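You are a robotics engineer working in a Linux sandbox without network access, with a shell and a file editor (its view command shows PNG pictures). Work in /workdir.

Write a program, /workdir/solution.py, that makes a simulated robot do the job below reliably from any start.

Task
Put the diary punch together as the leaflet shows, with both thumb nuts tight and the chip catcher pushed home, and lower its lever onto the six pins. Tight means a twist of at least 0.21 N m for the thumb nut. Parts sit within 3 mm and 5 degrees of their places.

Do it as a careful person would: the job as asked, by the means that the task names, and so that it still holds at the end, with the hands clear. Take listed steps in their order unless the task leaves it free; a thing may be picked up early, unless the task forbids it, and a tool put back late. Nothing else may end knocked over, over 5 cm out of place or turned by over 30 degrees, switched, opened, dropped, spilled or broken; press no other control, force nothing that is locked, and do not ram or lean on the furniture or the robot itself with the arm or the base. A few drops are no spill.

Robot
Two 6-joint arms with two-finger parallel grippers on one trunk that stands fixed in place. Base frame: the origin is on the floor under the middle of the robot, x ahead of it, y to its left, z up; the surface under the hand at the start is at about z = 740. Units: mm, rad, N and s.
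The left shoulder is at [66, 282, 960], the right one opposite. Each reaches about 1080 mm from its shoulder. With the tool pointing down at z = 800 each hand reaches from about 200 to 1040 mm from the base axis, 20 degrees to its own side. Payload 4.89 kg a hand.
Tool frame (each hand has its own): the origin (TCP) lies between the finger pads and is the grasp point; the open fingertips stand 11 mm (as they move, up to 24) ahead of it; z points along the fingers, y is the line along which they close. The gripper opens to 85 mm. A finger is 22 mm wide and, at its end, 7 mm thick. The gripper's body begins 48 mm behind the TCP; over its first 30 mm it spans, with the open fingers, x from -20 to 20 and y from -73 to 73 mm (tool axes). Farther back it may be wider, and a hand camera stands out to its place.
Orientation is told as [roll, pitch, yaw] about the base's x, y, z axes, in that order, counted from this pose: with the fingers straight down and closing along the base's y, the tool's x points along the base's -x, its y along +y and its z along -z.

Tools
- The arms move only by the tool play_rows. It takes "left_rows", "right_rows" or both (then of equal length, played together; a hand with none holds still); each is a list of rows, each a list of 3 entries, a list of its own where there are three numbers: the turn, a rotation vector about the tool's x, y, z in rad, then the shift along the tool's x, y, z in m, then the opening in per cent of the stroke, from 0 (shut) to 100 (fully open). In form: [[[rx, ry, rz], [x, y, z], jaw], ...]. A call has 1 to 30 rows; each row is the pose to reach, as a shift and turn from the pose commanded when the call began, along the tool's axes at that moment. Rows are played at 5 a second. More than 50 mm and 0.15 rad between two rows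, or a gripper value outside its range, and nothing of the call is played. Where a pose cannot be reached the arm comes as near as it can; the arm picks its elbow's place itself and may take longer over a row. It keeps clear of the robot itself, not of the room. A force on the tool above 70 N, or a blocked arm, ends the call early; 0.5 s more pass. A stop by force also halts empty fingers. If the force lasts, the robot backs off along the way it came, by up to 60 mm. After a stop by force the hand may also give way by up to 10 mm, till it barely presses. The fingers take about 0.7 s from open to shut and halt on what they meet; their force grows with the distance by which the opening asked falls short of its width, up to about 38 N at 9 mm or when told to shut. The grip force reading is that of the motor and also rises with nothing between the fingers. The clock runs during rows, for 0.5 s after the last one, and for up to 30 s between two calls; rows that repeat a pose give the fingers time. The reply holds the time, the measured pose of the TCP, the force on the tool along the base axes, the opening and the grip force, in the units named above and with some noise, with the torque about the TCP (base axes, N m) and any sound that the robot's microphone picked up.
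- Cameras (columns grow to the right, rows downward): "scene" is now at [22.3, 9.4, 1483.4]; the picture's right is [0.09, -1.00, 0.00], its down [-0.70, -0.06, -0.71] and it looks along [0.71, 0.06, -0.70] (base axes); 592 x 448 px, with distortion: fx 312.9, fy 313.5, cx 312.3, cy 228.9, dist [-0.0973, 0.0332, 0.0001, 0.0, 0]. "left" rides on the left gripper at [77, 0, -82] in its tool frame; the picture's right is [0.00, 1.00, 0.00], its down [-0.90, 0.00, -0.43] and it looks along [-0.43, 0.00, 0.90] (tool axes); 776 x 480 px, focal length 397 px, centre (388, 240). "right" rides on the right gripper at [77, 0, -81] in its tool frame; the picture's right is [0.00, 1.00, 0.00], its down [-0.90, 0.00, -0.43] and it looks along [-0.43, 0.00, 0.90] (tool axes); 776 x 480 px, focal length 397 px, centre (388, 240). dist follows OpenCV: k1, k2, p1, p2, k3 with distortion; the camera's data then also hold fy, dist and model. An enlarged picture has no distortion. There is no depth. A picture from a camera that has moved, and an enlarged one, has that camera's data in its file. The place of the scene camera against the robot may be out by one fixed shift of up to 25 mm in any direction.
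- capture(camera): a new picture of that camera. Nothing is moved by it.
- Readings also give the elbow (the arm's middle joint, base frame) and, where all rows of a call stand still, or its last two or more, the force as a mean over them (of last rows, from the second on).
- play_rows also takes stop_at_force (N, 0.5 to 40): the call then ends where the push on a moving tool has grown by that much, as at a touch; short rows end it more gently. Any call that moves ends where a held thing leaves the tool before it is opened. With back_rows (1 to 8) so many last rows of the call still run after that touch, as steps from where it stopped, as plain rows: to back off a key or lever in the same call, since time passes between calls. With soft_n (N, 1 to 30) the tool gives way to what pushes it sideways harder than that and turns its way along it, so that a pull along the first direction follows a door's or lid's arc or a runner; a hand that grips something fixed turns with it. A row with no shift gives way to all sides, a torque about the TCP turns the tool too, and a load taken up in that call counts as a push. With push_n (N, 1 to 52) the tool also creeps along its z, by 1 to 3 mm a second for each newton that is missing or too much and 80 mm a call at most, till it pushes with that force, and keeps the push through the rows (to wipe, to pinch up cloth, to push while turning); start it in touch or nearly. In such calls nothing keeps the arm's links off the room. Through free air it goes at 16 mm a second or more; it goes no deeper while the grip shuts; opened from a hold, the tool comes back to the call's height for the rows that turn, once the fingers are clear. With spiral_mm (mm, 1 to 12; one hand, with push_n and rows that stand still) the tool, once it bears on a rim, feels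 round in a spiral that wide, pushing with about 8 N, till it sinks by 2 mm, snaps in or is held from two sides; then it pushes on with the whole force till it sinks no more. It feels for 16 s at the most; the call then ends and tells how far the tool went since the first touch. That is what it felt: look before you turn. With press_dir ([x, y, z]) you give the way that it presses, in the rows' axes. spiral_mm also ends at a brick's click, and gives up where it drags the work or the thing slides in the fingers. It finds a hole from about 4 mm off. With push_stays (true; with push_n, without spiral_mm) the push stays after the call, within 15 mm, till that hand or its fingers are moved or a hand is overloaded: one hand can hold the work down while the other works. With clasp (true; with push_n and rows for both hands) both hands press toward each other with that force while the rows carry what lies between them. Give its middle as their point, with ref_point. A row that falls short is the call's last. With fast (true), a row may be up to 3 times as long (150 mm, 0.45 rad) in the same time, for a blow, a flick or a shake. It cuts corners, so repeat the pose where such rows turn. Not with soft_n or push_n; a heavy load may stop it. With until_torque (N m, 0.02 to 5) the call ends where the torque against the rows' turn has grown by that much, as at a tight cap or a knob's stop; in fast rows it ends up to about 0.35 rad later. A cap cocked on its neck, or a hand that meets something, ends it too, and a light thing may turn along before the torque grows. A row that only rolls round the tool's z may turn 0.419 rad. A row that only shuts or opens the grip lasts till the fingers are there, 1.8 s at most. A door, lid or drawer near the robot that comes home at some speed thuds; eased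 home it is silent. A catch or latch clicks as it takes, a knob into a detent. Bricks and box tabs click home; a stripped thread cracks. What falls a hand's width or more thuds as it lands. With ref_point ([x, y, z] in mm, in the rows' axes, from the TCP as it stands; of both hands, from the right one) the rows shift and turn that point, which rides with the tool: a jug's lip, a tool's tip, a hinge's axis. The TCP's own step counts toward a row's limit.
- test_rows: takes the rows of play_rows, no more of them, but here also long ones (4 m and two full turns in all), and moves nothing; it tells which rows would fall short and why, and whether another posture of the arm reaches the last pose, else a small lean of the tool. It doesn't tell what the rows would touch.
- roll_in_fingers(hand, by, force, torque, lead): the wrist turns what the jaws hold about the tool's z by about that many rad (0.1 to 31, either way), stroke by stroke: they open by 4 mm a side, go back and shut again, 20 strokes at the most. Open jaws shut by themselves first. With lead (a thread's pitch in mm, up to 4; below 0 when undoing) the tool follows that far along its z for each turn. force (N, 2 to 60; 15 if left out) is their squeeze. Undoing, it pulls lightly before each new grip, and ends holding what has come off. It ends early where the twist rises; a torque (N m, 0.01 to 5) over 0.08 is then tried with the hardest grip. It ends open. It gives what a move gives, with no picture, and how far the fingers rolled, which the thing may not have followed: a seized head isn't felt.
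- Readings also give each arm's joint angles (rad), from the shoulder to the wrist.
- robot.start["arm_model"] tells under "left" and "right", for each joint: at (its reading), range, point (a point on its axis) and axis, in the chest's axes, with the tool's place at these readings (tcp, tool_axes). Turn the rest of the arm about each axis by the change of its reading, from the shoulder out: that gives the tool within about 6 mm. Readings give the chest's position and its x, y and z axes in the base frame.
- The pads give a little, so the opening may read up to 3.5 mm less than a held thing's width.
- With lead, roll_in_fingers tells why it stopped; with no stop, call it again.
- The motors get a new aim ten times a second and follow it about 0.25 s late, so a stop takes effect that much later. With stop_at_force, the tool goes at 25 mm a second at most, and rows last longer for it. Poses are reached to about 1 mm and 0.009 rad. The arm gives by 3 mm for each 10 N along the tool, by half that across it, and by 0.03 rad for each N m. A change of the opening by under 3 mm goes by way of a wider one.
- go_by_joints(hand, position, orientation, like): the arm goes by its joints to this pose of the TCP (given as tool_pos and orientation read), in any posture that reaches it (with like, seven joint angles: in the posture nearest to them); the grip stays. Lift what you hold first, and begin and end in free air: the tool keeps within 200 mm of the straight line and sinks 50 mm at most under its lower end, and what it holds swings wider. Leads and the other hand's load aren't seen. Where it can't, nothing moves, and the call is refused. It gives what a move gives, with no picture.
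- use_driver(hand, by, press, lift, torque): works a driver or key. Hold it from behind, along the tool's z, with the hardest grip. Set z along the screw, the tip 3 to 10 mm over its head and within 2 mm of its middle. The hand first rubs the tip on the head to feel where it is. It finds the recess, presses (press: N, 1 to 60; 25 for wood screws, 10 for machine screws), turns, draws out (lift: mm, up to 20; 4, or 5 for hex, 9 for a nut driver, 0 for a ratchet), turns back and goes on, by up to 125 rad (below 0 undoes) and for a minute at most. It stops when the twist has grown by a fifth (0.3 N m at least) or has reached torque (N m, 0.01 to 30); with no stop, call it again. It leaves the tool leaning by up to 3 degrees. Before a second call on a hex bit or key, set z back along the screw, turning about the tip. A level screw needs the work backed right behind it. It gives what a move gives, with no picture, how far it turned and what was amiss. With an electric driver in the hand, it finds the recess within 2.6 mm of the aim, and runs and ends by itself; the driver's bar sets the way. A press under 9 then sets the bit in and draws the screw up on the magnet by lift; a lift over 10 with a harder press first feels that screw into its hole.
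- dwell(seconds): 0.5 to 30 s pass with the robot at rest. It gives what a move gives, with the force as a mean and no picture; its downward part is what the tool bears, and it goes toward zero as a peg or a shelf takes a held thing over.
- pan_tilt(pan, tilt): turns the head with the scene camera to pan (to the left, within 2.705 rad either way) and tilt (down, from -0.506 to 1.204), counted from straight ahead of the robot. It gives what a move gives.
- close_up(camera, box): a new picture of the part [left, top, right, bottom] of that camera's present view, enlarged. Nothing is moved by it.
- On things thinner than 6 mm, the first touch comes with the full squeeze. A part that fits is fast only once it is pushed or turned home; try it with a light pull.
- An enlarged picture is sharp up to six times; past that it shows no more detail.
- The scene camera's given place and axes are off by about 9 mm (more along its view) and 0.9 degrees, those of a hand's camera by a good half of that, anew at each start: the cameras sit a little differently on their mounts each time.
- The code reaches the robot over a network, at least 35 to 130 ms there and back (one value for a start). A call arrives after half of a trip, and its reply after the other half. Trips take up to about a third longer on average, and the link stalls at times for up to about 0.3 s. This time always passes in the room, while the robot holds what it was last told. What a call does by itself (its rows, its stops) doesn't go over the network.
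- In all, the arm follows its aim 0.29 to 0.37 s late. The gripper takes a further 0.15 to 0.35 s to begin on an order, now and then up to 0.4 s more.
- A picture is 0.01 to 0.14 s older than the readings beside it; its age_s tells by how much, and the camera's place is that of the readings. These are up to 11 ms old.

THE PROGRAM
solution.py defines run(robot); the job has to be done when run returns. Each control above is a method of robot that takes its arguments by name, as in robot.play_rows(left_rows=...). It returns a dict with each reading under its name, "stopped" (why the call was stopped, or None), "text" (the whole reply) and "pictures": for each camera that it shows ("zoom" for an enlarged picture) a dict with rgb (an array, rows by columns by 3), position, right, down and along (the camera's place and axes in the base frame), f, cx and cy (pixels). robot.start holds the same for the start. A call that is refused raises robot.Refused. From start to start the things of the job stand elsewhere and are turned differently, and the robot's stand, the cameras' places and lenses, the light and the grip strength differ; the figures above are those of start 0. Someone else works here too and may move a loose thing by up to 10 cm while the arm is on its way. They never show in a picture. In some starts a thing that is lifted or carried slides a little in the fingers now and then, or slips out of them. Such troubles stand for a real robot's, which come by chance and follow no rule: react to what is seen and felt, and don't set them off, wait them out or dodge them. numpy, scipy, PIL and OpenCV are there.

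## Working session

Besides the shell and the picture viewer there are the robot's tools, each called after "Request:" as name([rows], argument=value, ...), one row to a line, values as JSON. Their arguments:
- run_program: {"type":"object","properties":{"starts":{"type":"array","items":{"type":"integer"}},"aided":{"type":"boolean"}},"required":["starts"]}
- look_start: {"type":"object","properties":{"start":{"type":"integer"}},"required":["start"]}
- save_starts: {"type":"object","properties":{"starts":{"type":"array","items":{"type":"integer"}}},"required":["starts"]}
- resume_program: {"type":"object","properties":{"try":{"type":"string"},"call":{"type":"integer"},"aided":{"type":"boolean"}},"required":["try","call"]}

Start 0 reads:
t: 0.0
left_tool_pos: [569.1, 308.6, 1038.2]
left_orientation: [0.0, 0.0, 0.0]
left_force: [0.4, -0.7, -0.2]
left_moment: [-0.02, 0.0, -0.02]
left_width: 85.3
left_grasp_force: 0.1
left_joint angles: [-0.045, 0.061, 0.0, 1.778, 1.84, 1.571, -0.045]
left_elbow: [85.0, 413.6, 1383.8]
right_tool_pos: [552.7, -235.7, 1129.3]
right_orientation: [0.0, 0.0, 0.0]
right_force: [0.6, 0.6, 0.3]
right_moment: [0.03, 0.01, 0.01]
right_width: 85.1
right_grasp_force: 0.1
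right_joint angles: [0.101, 0.04, 0.0, 1.564, 1.604, 1.571, 0.101]
right_elbow: [72.5, -410.2, 1381.9]
chest position: [-0.1, -0.0, 960.0]
chest axes: [[1.0, -0.0004, 0.0], [0.0004, 1.0, 0.0], [0.0, 0.0, 1.0]]
head pan, tilt: [0.087, 0.775]
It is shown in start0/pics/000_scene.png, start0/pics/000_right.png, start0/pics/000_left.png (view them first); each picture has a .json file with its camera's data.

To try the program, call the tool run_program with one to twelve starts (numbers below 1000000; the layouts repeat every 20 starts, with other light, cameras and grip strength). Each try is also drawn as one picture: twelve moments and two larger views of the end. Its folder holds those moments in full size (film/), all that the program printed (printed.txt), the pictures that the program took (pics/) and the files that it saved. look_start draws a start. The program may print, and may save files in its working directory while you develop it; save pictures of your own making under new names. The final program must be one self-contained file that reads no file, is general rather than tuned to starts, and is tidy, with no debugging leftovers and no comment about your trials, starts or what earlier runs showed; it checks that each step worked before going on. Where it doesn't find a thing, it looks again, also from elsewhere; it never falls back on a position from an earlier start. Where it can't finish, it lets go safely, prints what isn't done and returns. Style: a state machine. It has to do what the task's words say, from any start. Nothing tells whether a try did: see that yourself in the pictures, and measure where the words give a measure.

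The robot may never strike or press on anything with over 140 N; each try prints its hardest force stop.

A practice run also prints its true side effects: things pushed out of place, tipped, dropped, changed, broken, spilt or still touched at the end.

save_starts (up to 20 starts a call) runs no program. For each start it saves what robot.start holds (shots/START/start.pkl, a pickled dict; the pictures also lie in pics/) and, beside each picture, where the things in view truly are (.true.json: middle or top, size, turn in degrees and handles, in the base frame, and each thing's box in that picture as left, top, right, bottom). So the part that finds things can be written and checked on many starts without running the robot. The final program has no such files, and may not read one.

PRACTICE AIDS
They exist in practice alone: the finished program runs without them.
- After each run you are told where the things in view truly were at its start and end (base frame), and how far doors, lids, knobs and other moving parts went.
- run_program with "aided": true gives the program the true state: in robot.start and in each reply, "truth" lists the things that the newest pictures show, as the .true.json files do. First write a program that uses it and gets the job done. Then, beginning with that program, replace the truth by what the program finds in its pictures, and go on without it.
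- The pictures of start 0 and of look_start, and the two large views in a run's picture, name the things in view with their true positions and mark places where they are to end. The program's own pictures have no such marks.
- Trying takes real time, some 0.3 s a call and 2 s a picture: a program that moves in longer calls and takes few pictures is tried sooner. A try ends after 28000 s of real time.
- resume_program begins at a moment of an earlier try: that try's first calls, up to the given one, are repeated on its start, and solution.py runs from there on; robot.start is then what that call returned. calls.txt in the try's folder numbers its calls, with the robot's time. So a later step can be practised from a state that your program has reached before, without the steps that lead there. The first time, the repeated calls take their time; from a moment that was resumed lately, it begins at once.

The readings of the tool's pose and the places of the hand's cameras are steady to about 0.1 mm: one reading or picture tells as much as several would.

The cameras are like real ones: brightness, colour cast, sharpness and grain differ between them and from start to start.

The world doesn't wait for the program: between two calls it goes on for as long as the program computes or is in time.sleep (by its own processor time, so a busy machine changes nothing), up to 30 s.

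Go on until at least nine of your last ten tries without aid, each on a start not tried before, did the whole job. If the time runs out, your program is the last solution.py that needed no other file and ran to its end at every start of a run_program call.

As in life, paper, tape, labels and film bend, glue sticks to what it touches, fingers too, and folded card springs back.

```bash
cd /workdir; ls -laR . | head -50; cat start0/pics/*.json; nproc; free -g; python3 -c "import cv2,scipy,numpy;print(cv2.__version__,scipy.__version__,numpy.__version__)"
```

```text
.:
total 16
drwxr-xr-x  4 agent agent 4096 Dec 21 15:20 .
drwxr-xr-x 22 root  root  4096 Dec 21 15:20 ..
drwxr-xr-x  2 agent agent 4096 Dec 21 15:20 pics
drwxr-xr-x  3 agent agent 4096 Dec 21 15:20 start0

./pics:
total 8
drwxr-xr-x 2 agent agent 4096 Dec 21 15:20 .
drwxr-xr-x 4 agent agent 4096 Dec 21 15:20 ..

./start0:
total 12
drwxr-xr-x 3 agent agent 4096 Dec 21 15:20 .
drwxr-xr-x 4 agent agent 4096 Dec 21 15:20 ..
drwxr-xr-x 2 agent agent 4096 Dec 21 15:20 pics

./start0/pics:
total 1368
drwxr-xr-x 2 agent agent   4096 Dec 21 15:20 .
drwxr-xr-x 3 agent agent   4096 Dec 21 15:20 ..
-rw-r--r-- 1 agent agent    191 Jan  1  1970 000_left.json
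-rw-r--r-- 1 agent agent 505844 Jan  1  1970 000_left.png
-rw-r--r-- 1 agent agent    195 Jan  1  1970 000_right.json
-rw-r--r-- 1 agent agent 490938 Jan  1  1970 000_right.png
-rw-r--r-- 1 agent agent    268 Jan  1  1970 000_scene.json
-rw-r--r-- 1 agent agent 378001 Jan  1  1970 000_scene.png
{"position": [492.0, 309.2, 1120.7], "right": [0.0015, 1.0, 0.0008], "down": [0.9028, -0.0017, 0.4301], "along": [0.4301, -0.0, -0.9028], "f": 396.8, "cx": 388.0, "cy": 240.0, "age_s": 0.092}{"position": [476.7, -235.2, 1210.6], "right": [0.0015, 1.0, 0.0005], "down": [0.9027, -0.0016, 0.4303], "along": [0.4303, -0.0003, -0.9027], "f": 396.8, "cx": 388.0, "cy": 240.0, "age_s": 0.098}{"position": [22.3, 9.4, 1483.4], "right": [0.0862, -0.9963, 0.0], "down": [-0.6972, -0.0603, -0.7144], "along": [0.7117, 0.0616, -0.6998], "f": 312.9, "cx": 312.3, "cy": 228.9, "fy": 313.5, "dist": [-0.0973, 0.0332, 0.0001, 0.0, 0], "model": "radial", "age_s": 0.091}2
               total        used        free      shared  buff/cache   available
Mem:               3           0           3           0           0           3
Swap:              0           0           0
4.12.0 1.16.1 2.3.5
```

View /workdir/start0/pics/000_scene.png

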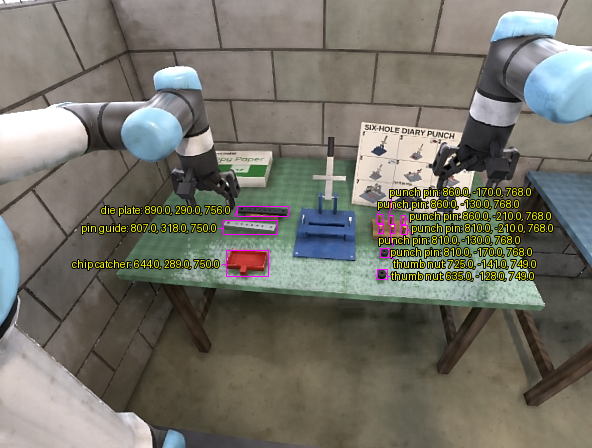

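View /workdir/start0/pics/000_right.png

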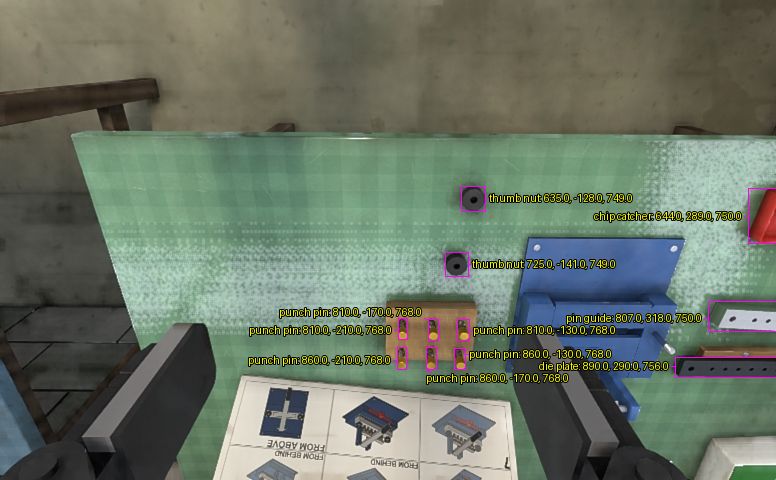

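View /workdir/start0/pics/000_left.png

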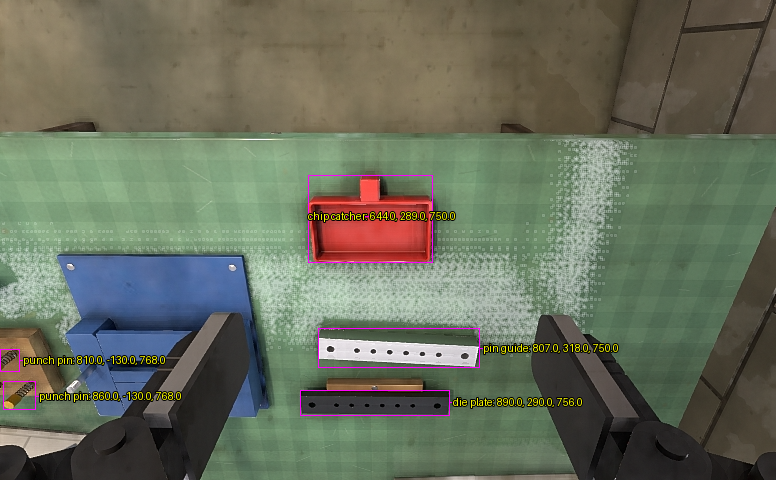

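Request:
save_starts(starts=[0,1,2,3,4,5,6,7,8,9,10,11,12,13,14,15,16,17,18,19])

```text
shots/0: start.pkl, pics/000_scene.true.json, pics/000_right.true.json, pics/000_left.true.json
shots/1: start.pkl, pics/000_scene.true.json, pics/000_right.true.json, pics/000_left.true.json
shots/2: start.pkl, pics/000_scene.true.json, pics/000_right.true.json, pics/000_left.true.json
shots/3: start.pkl, pics/000_scene.true.json, pics/000_right.true.json, pics/000_left.true.json
shots/4: start.pkl, pics/000_scene.true.json, pics/000_right.true.json, pics/000_left.true.json
shots/5: start.pkl, pics/000_scene.true.json, pics/000_right.true.json, pics/000_left.true.json
shots/6: start.pkl, pics/000_scene.true.json, pics/000_right.true.json, pics/000_left.true.json
shots/7: start.pkl, pics/000_scene.true.json, pics/000_right.true.json, pics/000_left.true.json
shots/8: start.pkl, pics/000_scene.true.json, pics/000_right.true.json, pics/000_left.true.json
shots/9: start.pkl, pics/000_scene.true.json, pics/000_right.true.json, pics/000_left.true.json
shots/10: start.pkl, pics/000_scene.true.json, pics/000_right.true.json, pics/000_left.true.json
shots/11: start.pkl, pics/000_scene.true.json, pics/000_right.true.json, pics/000_left.true.json
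shots/12: start.pkl, pics/000_scene.true.json, pics/000_right.true.json, pics/000_left.true.json
shots/13: start.pkl, pics/000_scene.true.json, pics/000_right.true.json, pics/000_left.true.json
shots/14: start.pkl, pics/000_scene.true.json, pics/000_right.true.json, pics/000_left.true.json
shots/15: start.pkl, pics/000_scene.true.json, pics/000_right.true.json, pics/000_left.true.json
shots/16: start.pkl, pics/000_scene.true.json, pics/000_right.true.json, pics/000_left.true.json
shots/17: start.pkl, pics/000_scene.true.json, pics/000_right.true.json, pics/000_left.true.json
shots/18: start.pkl, pics/000_scene.true.json, pics/000_right.true.json, pics/000_left.true.json
shots/19: start.pkl, pics/000_scene.true.json, pics/000_right.true.json, pics/000_left.true.json
```

```bash
cd /workdir; cat > solution.py <<'E'
import numpy as np, cv2
def run(robot):
    s=robot.start
    print({k:v for k,v in s.items() if k!='pictures'})
    r=robot.close_up(camera='scene',box=[345,110,480,215])
    print(r['text'])
    r=robot.close_up(camera='scene',box=[280,130,380,270])
    r=robot.close_up(camera='scene',box=[210,195,310,285])
    r=robot.close_up(camera='scene',box=[350,195,430,290])
    print({k:v for k,v in r.items() if k!='pictures'})
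    print({k:{a:(b if a!='rgb' else b.shape) for a,b in v.items()} for k,v in r['pictures'].items()})
E
```

```text
(no output)
```

Request:
run_program(starts=[0], aided=true)

```text
start 0: the program ran to its end; ended at 0 s after 4 calls; force stops 0; side effects: none; picture: runs/002_start0/film.png
truly, at the start (base frame, mm): chip catcher middle [644.0, 289.0, 750.0], turned -89.0 degrees; die plate middle [890.0, 290.0, 756.0], turned -90.0 degrees; pin guide middle [807.0, 318.0, 750.0], turned -93.0 degrees; punch pin middle [810.0, -130.0, 768.0], turned -90.0 degrees; punch pin middle [810.0, -170.0, 768.0], turned -90.0 degrees; punch pin middle [810.0, -210.0, 768.0], turned -90.0 degrees; punch pin middle [860.0, -130.0, 768.0], turned -90.0 degrees; punch pin middle [860.0, -170.0, 768.0], turned -90.0 degrees; punch pin middle [860.0, -210.0, 768.0], turned -90.0 degrees; thumb nut middle [725.0, -141.0, 749.0], turned -58.0 degrees; thumb nut middle [635.0, -128.0, 749.0], turned -127.0 degrees
truly, at the end (base frame, mm): chip catcher middle [644.0, 289.0, 750.0], turned -89.0 degrees; die plate middle [890.0, 290.0, 756.0], turned -90.0 degrees; pin guide middle [807.0, 318.0, 750.0], turned -93.0 degrees; punch pin middle [810.0, -130.0, 768.0], turned -90.0 degrees; punch pin middle [810.0, -170.0, 768.0], turned -90.0 degrees; punch pin middle [810.0, -210.0, 768.0], turned -90.0 degrees; punch pin middle [860.0, -130.0, 768.0], turned -90.0 degrees; punch pin middle [860.0, -170.0, 768.0], turned -90.0 degrees; punch pin middle [860.0, -210.0, 768.0], turned -90.0 degrees; thumb nut middle [725.0, -141.0, 749.0], turned -58.0 degrees; thumb nut middle [635.0, -128.0, 749.0], turned -127.0 degrees
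, 3.05433]], 'point': [[60.0, -420.0, 0.0], [46.2, -282.7, 0.0], [46.2, -282.7, 0.0], [76.6, -411.3, 424.6], [466.4, -372.0, 411.4], [453.6, -245.6, 411.4], [553.1, -235.6, 311.4]], 'axis': [[0.0, 0.0, 1.0], [-0.1003, 0.995, 0.0], [0.0, 0.0, 0.0], [-0.1003, 0.995, 0.0], [0.1003, -0.995, 0.0], [-0.995, -0.1003, 0.0], [0.0, 0.0, -1.0]], 'slides': [False, False, False, False, False, False, False], 'tcp': [553.1, -235.6, 169.3], 'tool_axes': [[-1.0, 0.0004, 0.0], [0.0004, 1.0, 0.0], [0.0, 0.0, -1.0]]}}}
4.12 times; it has an f, cx and cy of its own
{'stopped': None, 'text': '4.67 times; it has an f, cx and cy of its own', '4.67 times; it has an f, cx and cy of its own': '', 'truth': [{'name': 'chip catcher', 'centre': [644.0, 289.0, 750.0], 'size': [120.0, 88.0, 20.0], 'yaw': -89.0, 'tilt': 0, 'foot_top_z': [740.0, 760.0]}, {'name': 'die plate', 'centre': [890.0, 290.0, 756.0], 'size': [184.0, 30.0, 9.0], 'yaw': -90.0, 'tilt': 0, 'foot_top_z': [752.0, 761.0]}, {'name': 'pin guide', 'centre': [807.0, 318.0, 750.0], 'size': [184.0, 30.0, 20.0], 'yaw': -93.0, 'tilt': 0, 'foot_top_z': [740.0, 760.0]}, {'name': 'punch pin', 'centre': [810.0, -130.0, 768.0], 'size': [12.0, 12.0, 47.0], 'yaw': -90.0, 'tilt': 0, 'foot_top_z': [745.0, 792.0]}, {'name': 'punch pin', 'centre': [810.0, -170.0, 768.0], 'size': [12.0, 12.0, 47.0], 'yaw': -90.0, 'tilt': 0, 'foot_top_z': [745.0, 792.0]}, {'name': 'punch pin', 'centre': [810.0, -210.0, 768.0], 'size': [12.0, 12.0, 47.0], 'yaw': -90.0, 'tilt': 0, 'foot_top_z': [745.0, 792.0]}, {'name': 'punch pin', 'centre': [860.0, -130.0, 768.0], 'size': [12.0, 12.0, 47.0], 'yaw': -90.0, 'tilt': 0, 'foot_top_z': [745.0, 792.0]}, {'name': 'punch pin', 'centre': [860.0, -170.0, 768.0], 'size': [12.0, 12.0, 47.0], 'yaw': -90.0, 'tilt': 0, 'foot_top_z': [745.0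, 792.0]}, {'name': 'punch pin', 'centre': [860.0, -210.0, 768.0], 'size': [12.0, 12.0, 47.0], 'yaw': -90.0, 'tilt': 0, 'foot_top_z': [745.0, 792.0]}, {'name': 'thumb nut', 'centre': [725.0, -141.0, 749.0], 'size': [28.0, 28.0, 18.0], 'yaw': -58.0, 'tilt': 0, 'foot_top_z': [740.0, 758.0]}, {'name': 'thumb nut', 'centre': [635.0, -128.0, 749.0], 'size': [28.0, 28.0, 18.0], 'yaw': -127.0, 'tilt': 0, 'foot_top_z': [740.0, 758.0]}]}
{'zoom': {'position': array([  22.3,    9.4, 1483.4]), 'right': array([ 0.0866, -0.9962,  0.    ]), 'down': array([-0.6972, -0.0606, -0.7144]), 'along': array([ 0.7117,  0.0619, -0.6998]), 'f': 1461.4, 'cx': -71.9, 'cy': 160.4, 'age_s': 0.099, 'rgb': (450, 592, 3)}}
```

```bash
cd /workdir; ls -R runs/002_start0; cat runs/002_start0/printed.txt | head -c 7000; cat runs/002_start0/calls.txt; ls shots/0/pics; cat shots/0/pics/000_scene.true.json
```

```text
runs/002_start0:
calls.txt
film
film.png
pics
printed.txt
solution.py

runs/002_start0/film:
00_0s.png
01_0s.png
02_0s.png
03_0s.png
04_0s.png
05_0s.png
06_0s.png
07_0s.png
08_0s.png
09_0s.png
10_0s.png
11_0s.png

runs/002_start0/pics:
000_left.json
000_left.png
000_right.json
000_right.png
000_scene.json
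000_scene.png
001_zoom.json
001_zoom.png
002_zoom.json
002_zoom.png
003_zoom.json
003_zoom.png
004_zoom.json
004_zoom.png
{'stopped': None, 'text': 't: 0.0\nleft_tool_pos: [569.1, 308.6, 1038.2]\nleft_orientation: [0.0, 0.0, 0.0]\nleft_force: [0.4, -0.7, -0.2]\nleft_moment: [-0.02, 0.0, -0.02]\nleft_width: 85.3\nleft_grasp_force: 0.1\nleft_joint angles: [-0.045, 0.061, 0.0, 1.778, 1.84, 1.571, -0.045]\nleft_elbow: [85.0, 413.6, 1383.8]\nright_tool_pos: [552.7, -235.7, 1129.3]\nright_orientation: [0.0, 0.0, 0.0]\nright_force: [0.6, 0.6, 0.3]\nright_moment: [0.03, 0.01, 0.01]\nright_width: 85.1\nright_grasp_force: 0.1\nright_joint angles: [0.101, 0.04, 0.0, 1.564, 1.604, 1.571, 0.101]\nright_elbow: [72.5, -410.2, 1381.9]\nchest position: [-0.1, -0.0, 960.0]\nchest axes: [[1.0, -0.0004, 0.0], [0.0004, 1.0, 0.0], [0.0, 0.0, 1.0]]\nhead pan, tilt: [0.087, 0.775]', 't': 0.0, 'left_tool_pos': [569.1, 308.6, 1038.2], 'left_orientation': [0.0, 0.0, 0.0], 'left_force': [0.4, -0.7, -0.2], 'left_moment': [-0.02, 0.0, -0.02], 'left_width': 85.3, 'left_grasp_force': 0.1, 'left_joint angles': [-0.045, 0.061, 0.0, 1.778, 1.84, 1.571, -0.045], 'left_elbow': [85.0, 413.6, 1383.8], 'right_tool_pos': [552.7, -235.7, 1129.3], 'right_orientation': [0.0, 0.0, 0.0], 'right_force': [0.6, 0.6, 0.3], 'right_moment': [0.03, 0.01, 0.01], 'right_width': 85.1, 'right_grasp_force': 0.1, 'right_joint angles': [0.101, 0.04, 0.0, 1.564, 1.604, 1.571, 0.101], 'right_elbow': [72.5, -410.2, 1381.9], 'chest position': [-0.1, -0.0, 960.0], 'chest axes': [[1.0, -0.0004, 0.0], [0.0004, 1.0, 0.0], [0.0, 0.0, 1.0]], 'head pan, tilt': [0.087, 0.775], 'truth': [{'name': 'chip catcher', 'centre': [644.0, 289.0, 750.0], 'size': [120.0, 88.0, 20.0], 'yaw': -89.0, 'tilt': 0, 'foot_top_z': [740.0, 760.0]}, {'name': 'die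 plate', 'centre': [890.0, 290.0, 756.0], 'size': [184.0, 30.0, 9.0], 'yaw': -90.0, 'tilt': 0, 'foot_top_z': [752.0, 761.0]}, {'name': 'pin guide', 'centre': [807.0, 318.0, 750.0], 'size': [184.0, 30.0, 20.0], 'yaw': -93.0, 'tilt': 0, 'foot_top_z': [740.0, 760.0]}, {'name': 'punch pin', 'centre': [810.0, -130.0, 768.0], 'size': [12.0, 12.0, 47.0], 'yaw': -90.0, 'tilt': 0, 'foot_top_z': [745.0, 792.0]}, {'name': 'punch pin', 'centre': [810.0, -170.0, 768.0], 'size': [12.0, 12.0, 47.0], 'yaw': -90.0, 'tilt': 0, 'foot_top_z': [745.0, 792.0]}, {'name': 'punch pin', 'centre': [810.0, -210.0, 768.0], 'size': [12.0, 12.0, 47.0], 'yaw': -90.0, 'tilt': 0, 'foot_top_z': [745.0, 792.0]}, {'name': 'punch pin', 'centre': [860.0, -130.0, 768.0], 'size': [12.0, 12.0, 47.0], 'yaw': -90.0, 'tilt': 0, 'foot_top_z': [745.0, 792.0]}, {'name': 'punch pin', 'centre': [860.0, -170.0, 768.0], 'size': [12.0, 12.0, 47.0], 'yaw': -90.0, 'tilt': 0, 'foot_top_z': [745.0, 792.0]}, {'name': 'punch pin', 'centre': [860.0, -210.0, 768.0], 'size': [12.0, 12.0, 47.0], 'yaw': -90.0, 'tilt': 0, 'foot_top_z': [745.0, 792.0]}, {'name': 'thumb nut', 'centre': [725.0, -141.0, 749.0], 'size': [28.0, 28.0, 18.0], 'yaw': -58.0, 'tilt': 0, 'foot_top_z': [740.0, 758.0]}, {'name': 'thumb nut', 'centre': [635.0, -128.0, 749.0], 'size': [28.0, 28.0, 18.0], 'yaw': -127.0, 'tilt': 0, 'foot_top_z': [740.0, 758.0]}], 'arm_model': {'left': {'at': [-0.04503, 0.06021, 0.0, 1.77901, 1.8394, 1.5708, -0.04555], 'range': [[-2.96706, 2.96706], [-1.65806, 1.95477], [0.0, 0.0], [0.03491, 2.86234], [-1.15192, 4.76475], [-2.96706, 2.96706], [-3.05433, 3.05433]], 'point': [[60.0, 420.0, 0.0], [66.2, 282.1, 0.0], [66.2, 282.1, 0.0], [85.9, 414.2, 424.2], [463.5, 431.2, 320.2], [469.2, 304.3, 320.2], [569.1, 308.8, 220.2]], 'axis': [[0.0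, 0.0, -1.0], [-0.0451, 0.999, 0.0], [0.0, 0.0, 0.0], [-0.0451, 0.999, 0.0], [0.0451, -0.999, 0.0], [0.999, 0.0451, 0.0], [0.0, 0.0, 1.0]], 'slides': [False, False, False, False, False, False, False], 'tcp': [569.1, 308.8, 78.2], 'tool_axes': [[-1.0, 0.0004, 0.0], [0.0004, 1.0, 0.0], [0.0, 0.0, -1.0]]}, 'right': {'at': [0.10053, 0.04084, 0.0, 1.56382, 1.60466, 1.5708, 0.10088], 'range': [[-2.96706, 2.96706], [-1.65806, 1.95477], [0.0, 0.0], [0.03491, 2.86234], [-1.15192, 4.76475], [-2.96706, 2.96706], [-3.05433, 3.05433]], 'point': [[60.0, -420.0, 0.0], [46.2, -282.7, 0.0], [46.2, -282.7, 0.0], [76.6, -411.3, 424.6], [466.4, -372.0, 411.4], [453.6, -245.6, 411.4], [553.1, -235.6, 311.4]], 'axis': [[0.0, 0.0, 1.0], [-0.1003, 0.995, 0.0], [0.0, 0.0, 0.0], [-0.1003, 0.995, 0.0], [0.1003, -0.995, 0.0], [-0.995, -0.1003, 0.0], [0.0, 0.0, -1.0]], 'slides': [False, False, False, False, False, False, False], 'tcp': [553.1, -235.6, 169.3], 'tool_axes': [[-1.0, 0.0004, 0.0], [0.0004, 1.0, 0.0], [0.0, 0.0, -1.0]]}}}
4.12 times; it has an f, cx and cy of its own
{'stopped': None, 'text': '4.67 times; it has an f, cx and cy of its own', '4.67 times; it has an f, cx and cy of its own': '', 'truth': [{'name': 'chip catcher', 'centre': [644.0, 289.0, 750.0], 'size': [120.0, 88.0, 20.0], 'yaw': -89.0, 'tilt': 0, 'foot_top_z': [740.0, 760.0]}, {'name': 'die plate', 'centre': [890.0, 290.0, 756.0], 'size': [184.0, 30.0, 9.0], 'yaw': -90.0, 'tilt': 0, 'foot_top_z': [752.0, 761.0]}, {'name': 'pin guide', 'centre': [807.0, 318.0, 750.0], 'size': [184.0, 30.0, 20.0], 'yaw': -93.0, 'tilt': 0, 'foot_top_z': [740.0, 760.0]}, {'name': 'punch pin', 'centre': [810.0, -130.0, 768.0], 'size': [12.0, 12.0, 47.0], 'yaw': -90.0, 'tilt': 0, 'foot_top_z': [745.0, 792.0]}, {'name': 'punch pin', 'centre': [810.0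, -170.0, 768.0], 'size': [12.0, 12.0, 47.0], 'yaw': -90.0, 'tilt': 0, 'foot_top_z': [745.0, 792.0]}, {'name': 'punch pin', 'centre': [810.0, -210.0, 768.0], 'size': [12.0, 12.0, 47.0], 'yaw': -90.0, 'tilt': 0, 'foot_top_z': [745.0, 792.0]}, {'name': 'punch pin', 'centre': [860.0, -130.0, 768.0], 'size': [12.0, 12.0, 47.0], 'yaw': -90.0, 'tilt': 0, 'foot_top_z': [745.0, 792.0]}, {'name': 'punch pin', 'centre': [860.0, -170.0, 768.0], 'size': [12.0, 12.0, 47.0], 'yaw': -90.0, 'tilt': 0, 'foot_top_z': [745.0, 792.0]}, {'name': 'punch pin', 'centre': [860.0, -210.0, 768.0], 'size': [12.0, 12.0, 47.0], 'yaw': -90.0, 'tilt': 0, 'foot_top_z': [745.0, 792.0]}, {'name': 'thumb nut', 'centre': [725.0, -141.0, 749.0], 'size': [28.0, 28.0, 18.0], 'yaw': -58.0, 'tilt': 0, 'foot_top_z': [740.0, 758.0]}, {'name': 'thumb nut', 'centre': [635.0, -128.0, 749.0], 'size': [28.0, 28.0, 18.0], 'yaw': -127.0, 'tilt': 0, 'foot_top_z': [740.0, 758.0]}]}
{'zoom': {'position': array([  22.3,    9.4, 1483.4]), 'right': array([ 0.0866, -0.9962,  0.    ]), 'down': array([-0.6972, -0.0606, -0.7144]), 'along': array([ 0.7117,  0.0619, -0.6998]), 'f': 1461.4, 'cx': -71.9, 'cy': 160.4, 'age_s': 0.099, 'rgb': (450, 592, 3)}}
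1 0.2 s close_up
2 0.2 s close_up
3 0.3 s close_up
4 0.3 s close_up
000_left.json
000_left.png
000_left.true.json
000_right.json
000_right.png
000_right.true.json
000_scene.json
000_scene.png
000_scene.true.json
{"time_s": 0.0, "things": [{"name": "chip catcher", "centre": [644.0, 289.0, 750.0], "size": [120.0, 88.0, 20.0], "yaw": -89.0, "tilt": 0, "foot_top_z": [740.0, 760.0], "box": [226, 250, 268, 276]}, {"name": "die plate", "centre": [890.0, 290.0, 756.0], "size": [184.0, 30.0, 9.0], "yaw": -90.0, "tilt": 0, "foot_top_z": [752.0, 761.0], "box": [237, 206, 288, 216]}, {"name": "pin guide", "centre": [807.0, 318.0, 750.0], "size": [184.0, 30.0, 20.0], "yaw": -93.0, "tilt": 0, "foot_top_z": [740.0, 760.0], "box": [223, 220, 277, 234]}, {"name": "punch pin", "centre": [810.0, -130.0, 768.0], "size": [12.0, 12.0, 47.0], "yaw": -90.0, "tilt": 0, "foot_top_z": [745.0, 792.0], "box": [378, 224, 383, 233]}, {"name": "punch pin", "centre": [810.0, -170.0, 768.0], "size": [12.0, 12.0, 47.0], "yaw": -90.0, "tilt": 0, "foot_top_z": [745.0, 792.0], "box": [390, 224, 394, 233]}, {"name": "punch pin", "centre": [810.0, -210.0, 768.0], "size": [12.0, 12.0, 47.0], "yaw": -90.0, "tilt": 0, "foot_top_z": [745.0, 792.0], "box": [401, 225, 407, 234]}, {"name": "punch pin", "centre": [860.0, -130.0, 768.0], "size": [12.0, 12.0, 47.0], "yaw": -90.0, "tilt": 0, "foot_top_z": [745.0, 792.0], "box": [377, 214, 382, 223]}, {"name": "punch pin", "centre": [860.0, -170.0, 768.0], "size": [12.0, 12.0, 47.0], "yaw": -90.0, "tilt": 0, "foot_top_z": [745.0, 792.0], "box": [389, 215, 393, 224]}, {"name": "punch pin", "centre": [860.0, -210.0, 768.0], "size": [12.0, 12.0, 47.0], "yaw": -90.0, "tilt": 0, "foot_top_z": [745.0, 792.0], "box": [401, 215, 405, 224]}, {"name": "thumb nut", "centre": [725.0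, -141.0, 749.0], "size": [28.0, 28.0, 18.0], "yaw": -58.0, "tilt": 0, "foot_top_z": [740.0, 758.0], "box": [380, 248, 389, 257]}, {"name": "thumb nut", "centre": [635.0, -128.0, 749.0], "size": [28.0, 28.0, 18.0], "yaw": -127.0, "tilt": 0, "foot_top_z": [740.0, 758.0], "box": [377, 269, 387, 279]}]}
```

View /workdir/runs/002_start0/pics/001_zoom.png

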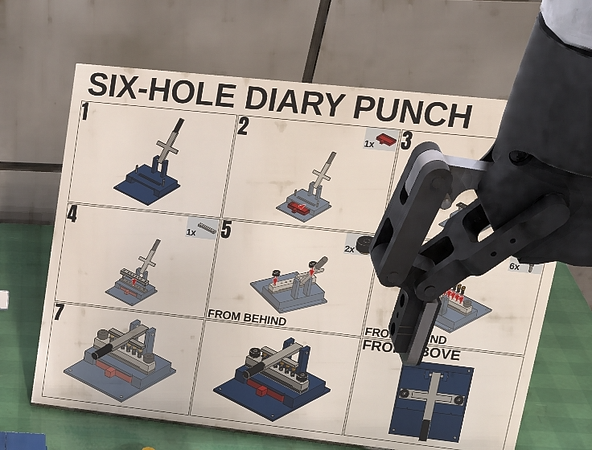

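View /workdir/runs/002_start0/pics/002_zoom.png

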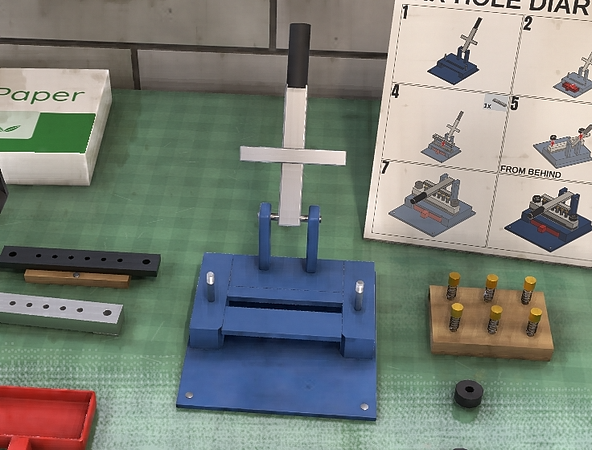

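View /workdir/runs/002_start0/film.png

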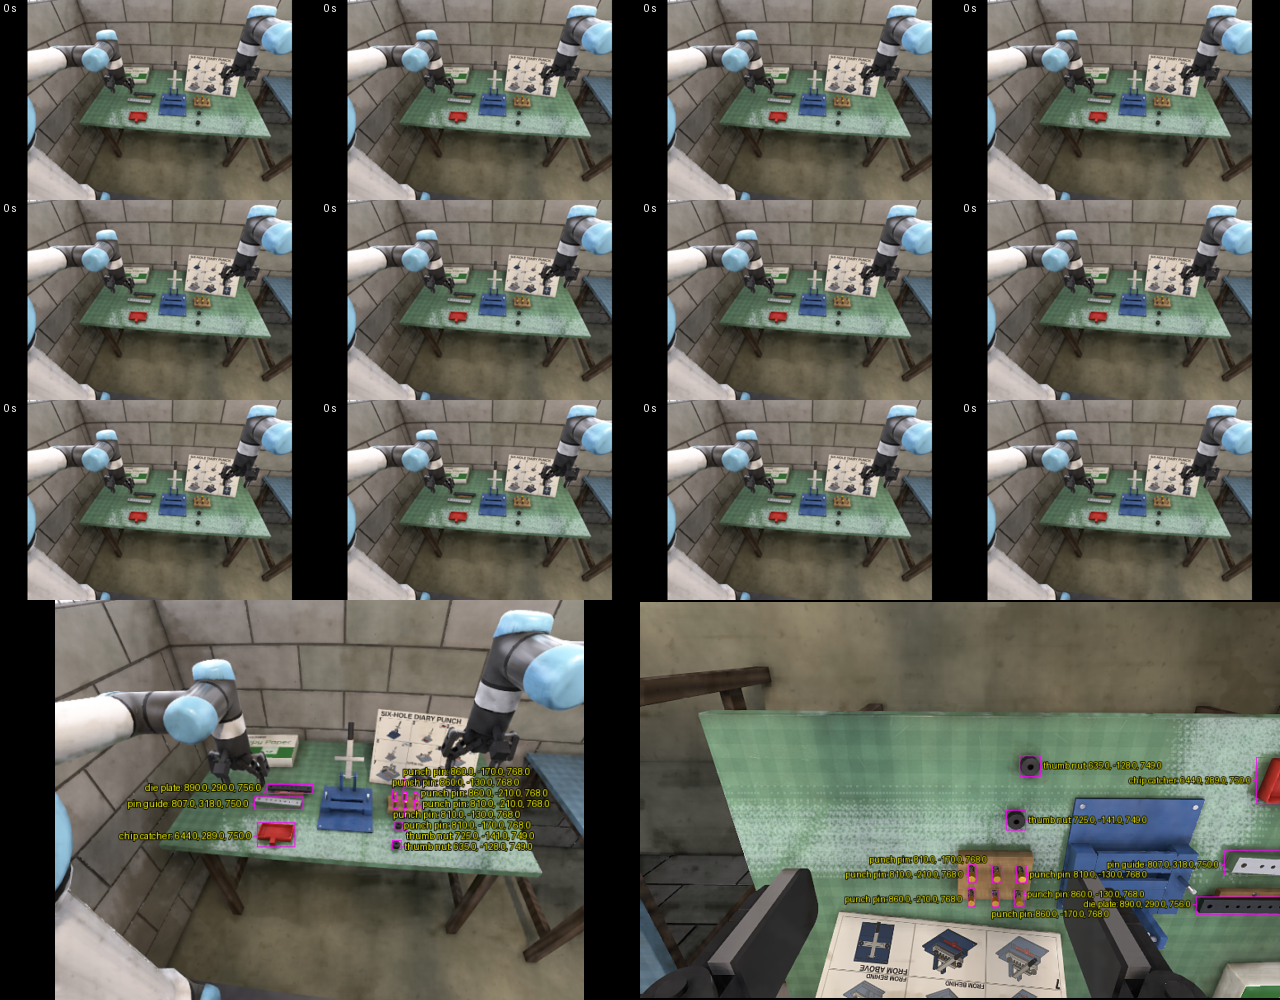

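```bash
cd /workdir; cat > /tmp/a.py <<'E'
import pickle,json,cv2,numpy as np
ims=[]
for s in range(20):
    d=pickle.load(open(f'shots/{s}/start.pkl','rb'))
    t=json.load(open(f'shots/{s}/pics/000_scene.true.json'))['things']
    print(s,d['left_tool_pos'],d['right_tool_pos'],d['left_orientation'],d['right_orientation'],d['head pan, tilt'],d['chest position'],d['chest axes'][0],np.round(d['pictures']['scene']['position']))
    print('   ',[(x['name'][:9],x['centre'],x['yaw']) for x in t if x['name']!='punch pin'])
    print('   ',[(x['centre'],x['yaw']) for x in t if x['name']=='punch pin'])
    print('   ',{x['name']:x['size'] for x in t})
    im=d['pictures']['scene']['rgb'][60:330,100:540,::-1].copy()
    cv2.putText(im,str(s),(5,20),0,0.7,(0,255,255),2)
    ims.append(im)
for k in range(2):
    cv2.imwrite(f'/tmp/m{k}.png',np.vstack([np.hstack((ims+[ims[0]*0]*4)[k*12+i*3:k*12+i*3+3]) for i in range(4 if k==0 else 3)]))
E
python3 /tmp/a.py
```

```text
0 [569.1, 308.6, 1038.2] [552.7, -235.7, 1129.3] [0.0, 0.0, 0.0] [0.0, 0.0, 0.0] [0.087, 0.775] [-0.1, -0.0, 960.0] [1.0, -0.0004, 0.0] [  22.    9. 1483.]
    [('chip catc', [644.0, 289.0, 750.0], -89.0), ('die plate', [890.0, 290.0, 756.0], -90.0), ('pin guide', [807.0, 318.0, 750.0], -93.0), ('thumb nut', [725.0, -141.0, 749.0], -58.0), ('thumb nut', [635.0, -128.0, 749.0], -127.0)]
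    [([810.0, -130.0, 768.0], -90.0), ([810.0, -170.0, 768.0], -90.0), ([810.0, -210.0, 768.0], -90.0), ([860.0, -130.0, 768.0], -90.0), ([860.0, -170.0, 768.0], -90.0), ([860.0, -210.0, 768.0], -90.0)]
    {'chip catcher': [120.0, 88.0, 20.0], 'die plate': [184.0, 30.0, 9.0], 'pin guide': [184.0, 30.0, 20.0], 'punch pin': [12.0, 12.0, 47.0], 'thumb nut': [28.0, 28.0, 18.0]}
1 [550.7, 224.8, 1031.6] [583.4, -223.6, 1057.2] [0.0, 0.0, 0.0] [0.0, 0.0, 0.0] [0.11, 0.77] [-0.1, 0.1, 960.0] [1.0, -0.0004, 0.0] [  23.   12. 1484.]Traceback (most recent call last):
  File "/tmp/a.py", line 7, in <module>
    print('   ',[(x['name'][:9],x['centre'],x['yaw']) for x in t if x['name']!='punch pin'])
                                            ~^^^^^^^
KeyError: 'yaw'
```

View /tmp/m0.png

```text
The path /tmp/m0.png does not exist. Please provide a valid path.
```

View /tmp/m1.png

```text
The path /tmp/m1.png does not exist. Please provide a valid path.
```

```bash
cd /workdir; sed -i "s/x\['yaw'\]/x.get('yaw')/g; /x\['size'\]/d; s/,d\['left_orientation'\],d\['right_orientation'\]//; s/,d\['chest position'\],d\['chest axes'\]\[0\],np.round(d\['pictures'\]\['scene'\]\['position'\])//" /tmp/a.py; python3 /tmp/a.py | sed 's/\.0//g'; cat shots/1/pics/000_scene.true.json
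```

```text
0 [569.1, 308.6, 1038.2] [552.7, -235.7, 1129.3] [087, 0.775]
    [('chip catc', [644, 289, 750], -89), ('die plate', [890, 290, 756], -90), ('pin guide', [807, 318, 750], -93), ('thumb nut', [725, -141, 749], -58), ('thumb nut', [635, -128, 749], -127)]
    [([810, -130, 768], -90), ([810, -170, 768], -90), ([810, -210, 768], -90), ([860, -130, 768], -90), ([860, -170, 768], -90), ([860, -210, 768], -90)]
1 [550.7, 224.8, 1031.6] [583.4, -223.6, 1057.2] [0.11, 0.77]
    [('chip catc', [699, 257, 750], -73), ('die plate', [890, 290, 756], -90), ('pin guide', [810, 327, 750], -85), ('thumb nut', [654, -43, 749], -72), ('thumb nut', [711, -109, 749], -125), ('diary pun', [940, 50, 927], None)]
    [([810, -130, 768], -90), ([810, -170, 768], -90), ([810, -210, 768], -90), ([860, -130, 768], -90), ([860, -170, 768], -90), ([860, -210, 768], -90)]
2 [627.9, 237.8, 1078] [549.7, -255.7, 1081.9] [056, 0.757]
    [('chip catc', [705, 292, 750], -61), ('die plate', [890, 290, 756], -90), ('pin guide', [817, 294, 750], -87), ('thumb nut', [732, -145, 749], -80), ('thumb nut', [791, -255, 749], -90), ('diary pun', [940, 50, 927], None)]
    [([810, -130, 768], -90), ([810, -170, 768], -90), ([810, -210, 768], -90), ([860, -130, 768], -90), ([860, -170, 768], -90), ([860, -210, 768], -90)]
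3 [680.2, 254.7, 1058.1] [578.4, -256, 1111.7] [038, 0.777]
    [('chip catc', [638, 232, 750], -98), ('die plate', [888, 285, 756], -92), ('pin guide', [803, 333, 750], -103), ('thumb nut', [664, -128, 749], -91), ('thumb nut', [788, -261, 749], -58), ('diary pun', [940, 50, 927], None)]
    [([810, -130, 768], -90), ([810, -170, 768], -90), ([810, -210, 768], -90), ([860, -130, 768], -90), ([860, -170, 768], -90), ([860, -210, 768], -90)]
4 [504.8, 243.8, 1076.2] [537.9, -287.3, 1074.3] [038, 0.85]
    [('chip catc', [677, 234, 750], -93), ('die plate', [890, 290, 756], -90), ('pin guide', [817, 302, 750], -78), ('thumb nut', [622, -110, 749], -83), ('thumb nut', [662, -169, 749], -123)]
    [([810, -130, 768], -90), ([810, -170, 768], -90), ([810, -210, 768], -90), ([860, -130, 768], -90), ([860, -170, 768], -90), ([860, -210, 768], -90)]
5 [533, 173.2, 1114.4] [608.9, -239.6, 1028.3] [073, 0.782]
    [('chip catc', [677, 245, 750], -86), ('die plate', [890, 290, 756], -90), ('pin guide', [808, 337, 750], -86), ('thumb nut', [644, -25, 749], -123), ('thumb nut', [646, -184, 749], -97)]
    [([810, -130, 768], -90), ([810, -170, 768], -90), ([810, -210, 768], -90), ([860, -130, 768], -90), ([860, -170, 768], -90), ([860, -210, 768], -90)]
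6 [645.1, 258.3, 1028.6] [662.7, -287.9, 1084.8] [0.101, 0.78]
    [('chip catc', [649, 267, 750], -110), ('die plate', [890, 290, 756], -90), ('pin guide', [788, 288, 750], -97), ('thumb nut', [643, -83, 749], -129), ('thumb nut', [613, -175, 749], -60), ('diary pun', [940, 50, 927], None)]
    [([810, -130, 768], -90), ([810, -170, 768], -90), ([810, -210, 768], -90), ([860, -130, 768], -90), ([860, -170, 768], -90), ([860, -210, 768], -90)]
7 [536.8, 162.7, 1095.2] [514.7, -221.8, 1089.8] [0.131, 0.78]
    [('chip catc', [685, 265, 750], -97), ('die plate', [889, 293, 756], -89), ('pin guide', [805, 272, 750], -71), ('thumb nut', [670, -145, 749], -68), ('thumb nut', [702, -218, 749], -102)]
    [([810, -130, 768], -90), ([810, -170, 768], -90), ([810, -210, 768], -90), ([860, -130, 768], -90), ([860, -170, 768], -90), ([860, -210, 768], -90)]
8 [659.7, 340.1, 1047.3] [594, -282.7, 1130.2] [0.155, 0.805]
    [('chip catc', [693, 308, 750], -106), ('die plate', [890, 290, 756], -90), ('pin guide', [803, 306, 750], -100), ('thumb nut', [606, -51, 749], -111), ('thumb nut', [714, -186, 749], -58), ('diary pun', [940, 50, 927], None)]
    [([810, -130, 768], -90), ([810, -170, 768], -90), ([810, -210, 768], -90), ([860, -130, 768], -90), ([860, -170, 768], -90), ([860, -210, 768], -90)]
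9 [539.1, 153.6, 1112.7] [515.9, -219.5, 1080.1] [024, 0.768]
    [('chip catc', [699, 251, 750], -86), ('die plate', [890, 290, 756], -90), ('pin guide', [815, 317, 750], -97), ('thumb nut', [634, -5, 749], -83), ('thumb nut', [739, -261, 749], -59)]
    [([810, -130, 768], -90), ([810, -170, 768], -90), ([810, -210, 768], -90), ([860, -130, 768], -90), ([860, -170, 768], -90), ([860, -210, 768], -90)]
10 [552.7, 222.6, 1031.9] [593.1, -227.1, 1051.4] [03, 0.791]
    [('chip catc', [676, 263, 750], -111), ('die plate', [890, 290, 756], -90), ('pin guide', [829, 329, 750], -89), ('thumb nut', [672, -106, 749], -85), ('thumb nut', [744, -232, 749], -86), ('diary pun', [940, 50, 927], None)]
    [([810, -130, 768], -90), ([810, -170, 768], -90), ([810, -210, 768], -90), ([860, -130, 768], -90), ([860, -170, 768], -90), ([860, -210, 768], -90)]
11 [593, 237, 1061.9] [512.8, -226.1, 1096.5] [026, 0.773]
    [('chip catc', [677, 279, 750], -107), ('die plate', [890, 290, 756], -90), ('pin guide', [791, 279, 750], -102), ('thumb nut', [764, -197, 749], -119), ('thumb nut', [711, -225, 749], -103), ('diary pun', [940, 50, 927], None)]
    [([810, -130, 768], -90), ([810, -170, 768], -90), ([810, -210, 768], -90), ([860, -130, 768], -90), ([860, -170, 768], -90), ([860, -210, 768], -90)]
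12 [586.8, 303.1, 1034.5] [552.8, -229.9, 1046.4] [096, 0.775]
    [('chip catc', [682, 266, 750], -69), ('die plate', [890, 290, 756], -90), ('pin guide', [804, 332, 750], -79), ('thumb nut', [770, -146, 749], -89), ('thumb nut', [767, -214, 749], -127), ('diary pun', [940, 50, 927], None)]
    [([810, -130, 768], -90), ([810, -170, 768], -90), ([810, -210, 768], -90), ([860, -130, 768], -90), ([860, -170, 768], -90), ([860, -210, 768], -90)]
13 [584.5, 312.8, 1100] [500.9, -251.4, 1097.5] [0.122, 0.766]
    [('chip catc', [688, 305, 750], -111), ('die plate', [890, 290, 756], -90), ('pin guide', [827, 330, 750], -91), ('thumb nut', [770, -160, 749], -84), ('thumb nut', [727, -216, 749], -88)]
    [([810, -130, 768], -90), ([810, -170, 768], -90), ([810, -210, 768], -90), ([860, -130, 768], -90), ([860, -170, 768], -90), ([860, -210, 768], -90)]
14 [514.9, 221.3, 1129.5] [644.1, -343.3, 1072.1] [0.134, 0.798]
    [('chip catc', [646, 281, 750], -86), ('die plate', [893, 294, 756], -90), ('pin guide', [815, 296, 750], -98), ('thumb nut', [647, -142, 749], -72), ('thumb nut', [733, -248, 749], -86)]
    [([810, -130, 768], -90), ([810, -170, 768], -90), ([810, -210, 768], -90), ([860, -130, 768], -90), ([860, -170, 768], -90), ([860, -210, 768], -90)]
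15 [555.3, 283.6, 1115.4] [629, -214.4, 1034.7] [0.161, 0.792]
    [('chip catc', [661, 275, 750], -105), ('die plate', [890, 290, 756], -90), ('pin guide', [786, 311, 750], -81), ('thumb nut', [631, -61, 749], -80), ('thumb nut', [677, -143, 749], -78), ('diary pun', [940, 50, 927], None)]
    [([810, -130, 768], -90), ([810, -170, 768], -90), ([810, -210, 768], -90), ([860, -130, 768], -90), ([860, -170, 768], -90), ([860, -210, 768], -90)]
16 [526.5, 192.4, 1098.5] [517.6, -214.8, 1099.6] [0.197, 0.593]
    [('chip catc', [654, 270, 750], -107), ('die plate', [890, 290, 756], -90), ('pin guide', [799, 337, 750], -102), ('thumb nut', [751, -129, 749], -104), ('thumb nut', [764, -243, 749], -119)]
    [([810, -130, 768], -90), ([810, -170, 768], -90), ([810, -210, 768], -90), ([860, -130, 768], -90), ([860, -170, 768], -90), ([860, -210, 768], -90)]
17 [524.5, 198.1, 1067.2] [637.8, -310.2, 1103.7] [026, 0.796]
    [('chip catc', [660, 266, 750], -91), ('die plate', [890, 290, 756], -90), ('pin guide', [815, 292, 750], -97), ('thumb nut', [638, -26, 749], -121), ('thumb nut', [741, -111, 749], -93)]
    [([810, -130, 768], -90), ([810, -170, 768], -90), ([810, -210, 768], -90), ([860, -130, 768], -90), ([860, -170, 768], -90), ([860, -210, 768], -90)]
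18 [505, 243.6, 1066.6] [540.4, -274.9, 1124.8] [044, 0.73]
    [('chip catc', [692, 288, 750], -79), ('die plate', [890, 290, 756], -90), ('pin guide', [813, 265, 750], -77), ('thumb nut', [699, -95, 749], -110), ('thumb nut', [670, -201, 749], -123)]
    [([810, -130, 768], -90), ([810, -170, 768], -90), ([810, -210, 768], -90), ([860, -130, 768], -90), ([860, -170, 768], -90), ([860, -210, 768], -90)]
19 [529.6, 183.7, 1026.4] [541.7, -278.5, 1035.7] [0.134, 0.798]
    [('chip catc', [678, 288, 750], -91), ('die plate', [890, 290, 756], -90), ('pin guide', [778, 332, 750], -88), ('thumb nut', [610, -87, 749], -78), ('thumb nut', [732, -94, 749], -111), ('diary pun', [940, 50, 927], None)]
    [([810, -130, 768], -90), ([810, -170, 768], -90), ([810, -210, 768], -90), ([860, -130, 768], -90), ([860, -170, 768], -90), ([860, -210, 768], -90)]
{"time_s": 0.0, "things": [{"name": "chip catcher", "centre": [699.0, 257.0, 750.0], "size": [120.0, 88.0, 20.0], "yaw": -73.0, "tilt": 0, "foot_top_z": [740.0, 760.0], "box": [257, 222, 289, 244]}, {"name": "die plate", "centre": [890.0, 290.0, 756.0], "size": [184.0, 30.0, 9.0], "yaw": -90.0, "tilt": 0, "foot_top_z": [752.0, 761.0], "box": [254, 196, 298, 205]}, {"name": "pin guide", "centre": [810.0, 327.0, 750.0], "size": [184.0, 30.0, 20.0], "yaw": -85.0, "tilt": 0, "foot_top_z": [740.0, 760.0], "box": [239, 209, 286, 218]}, {"name": "punch pin", "centre": [810.0, -130.0, 768.0], "size": [12.0, 12.0, 47.0], "yaw": -90.0, "tilt": 0, "foot_top_z": [745.0, 792.0]}, {"name": "punch pin", "centre": [810.0, -170.0, 768.0], "size": [12.0, 12.0, 47.0], "yaw": -90.0, "tilt": 0, "foot_top_z": [745.0, 792.0]}, {"name": "punch pin", "centre": [810.0, -210.0, 768.0], "size": [12.0, 12.0, 47.0], "yaw": -90.0, "tilt": 0, "foot_top_z": [745.0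, 792.0]}, {"name": "punch pin", "centre": [860.0, -130.0, 768.0], "size": [12.0, 12.0, 47.0], "yaw": -90.0, "tilt": 0, "foot_top_z": [745.0, 792.0]}, {"name": "punch pin", "centre": [860.0, -170.0, 768.0], "size": [12.0, 12.0, 47.0], "yaw": -90.0, "tilt": 0, "foot_top_z": [745.0, 792.0]}, {"name": "punch pin", "centre": [860.0, -210.0, 768.0], "size": [12.0, 12.0, 47.0], "yaw": -90.0, "tilt": 0, "foot_top_z": [745.0, 792.0]}, {"name": "thumb nut", "centre": [654.0, -43.0, 749.0], "size": [28.0, 28.0, 18.0], "yaw": -72.0, "tilt": 0, "foot_top_z": [740.0, 758.0], "box": [349, 244, 357, 253]}, {"name": "thumb nut", "centre": [711.0, -109.0, 749.0], "size": [28.0, 28.0, 18.0], "yaw": -125.0, "tilt": 0, "foot_top_z": [740.0, 758.0], "box": [367, 234, 375, 243]}, {"name": "diary punch lever", "centre": [940.0, 50.0, 927.0], "handles": [[978.0, 50.0, 981.0]], "moves": "turns", "axis": [0.0, 1.0, 0.0], "pivot": [880.0, 50.0, 842.0], "now": 125.0, "shut_open": [0.0, 125.0], "box": [319, 136, 348, 191]}]}
```

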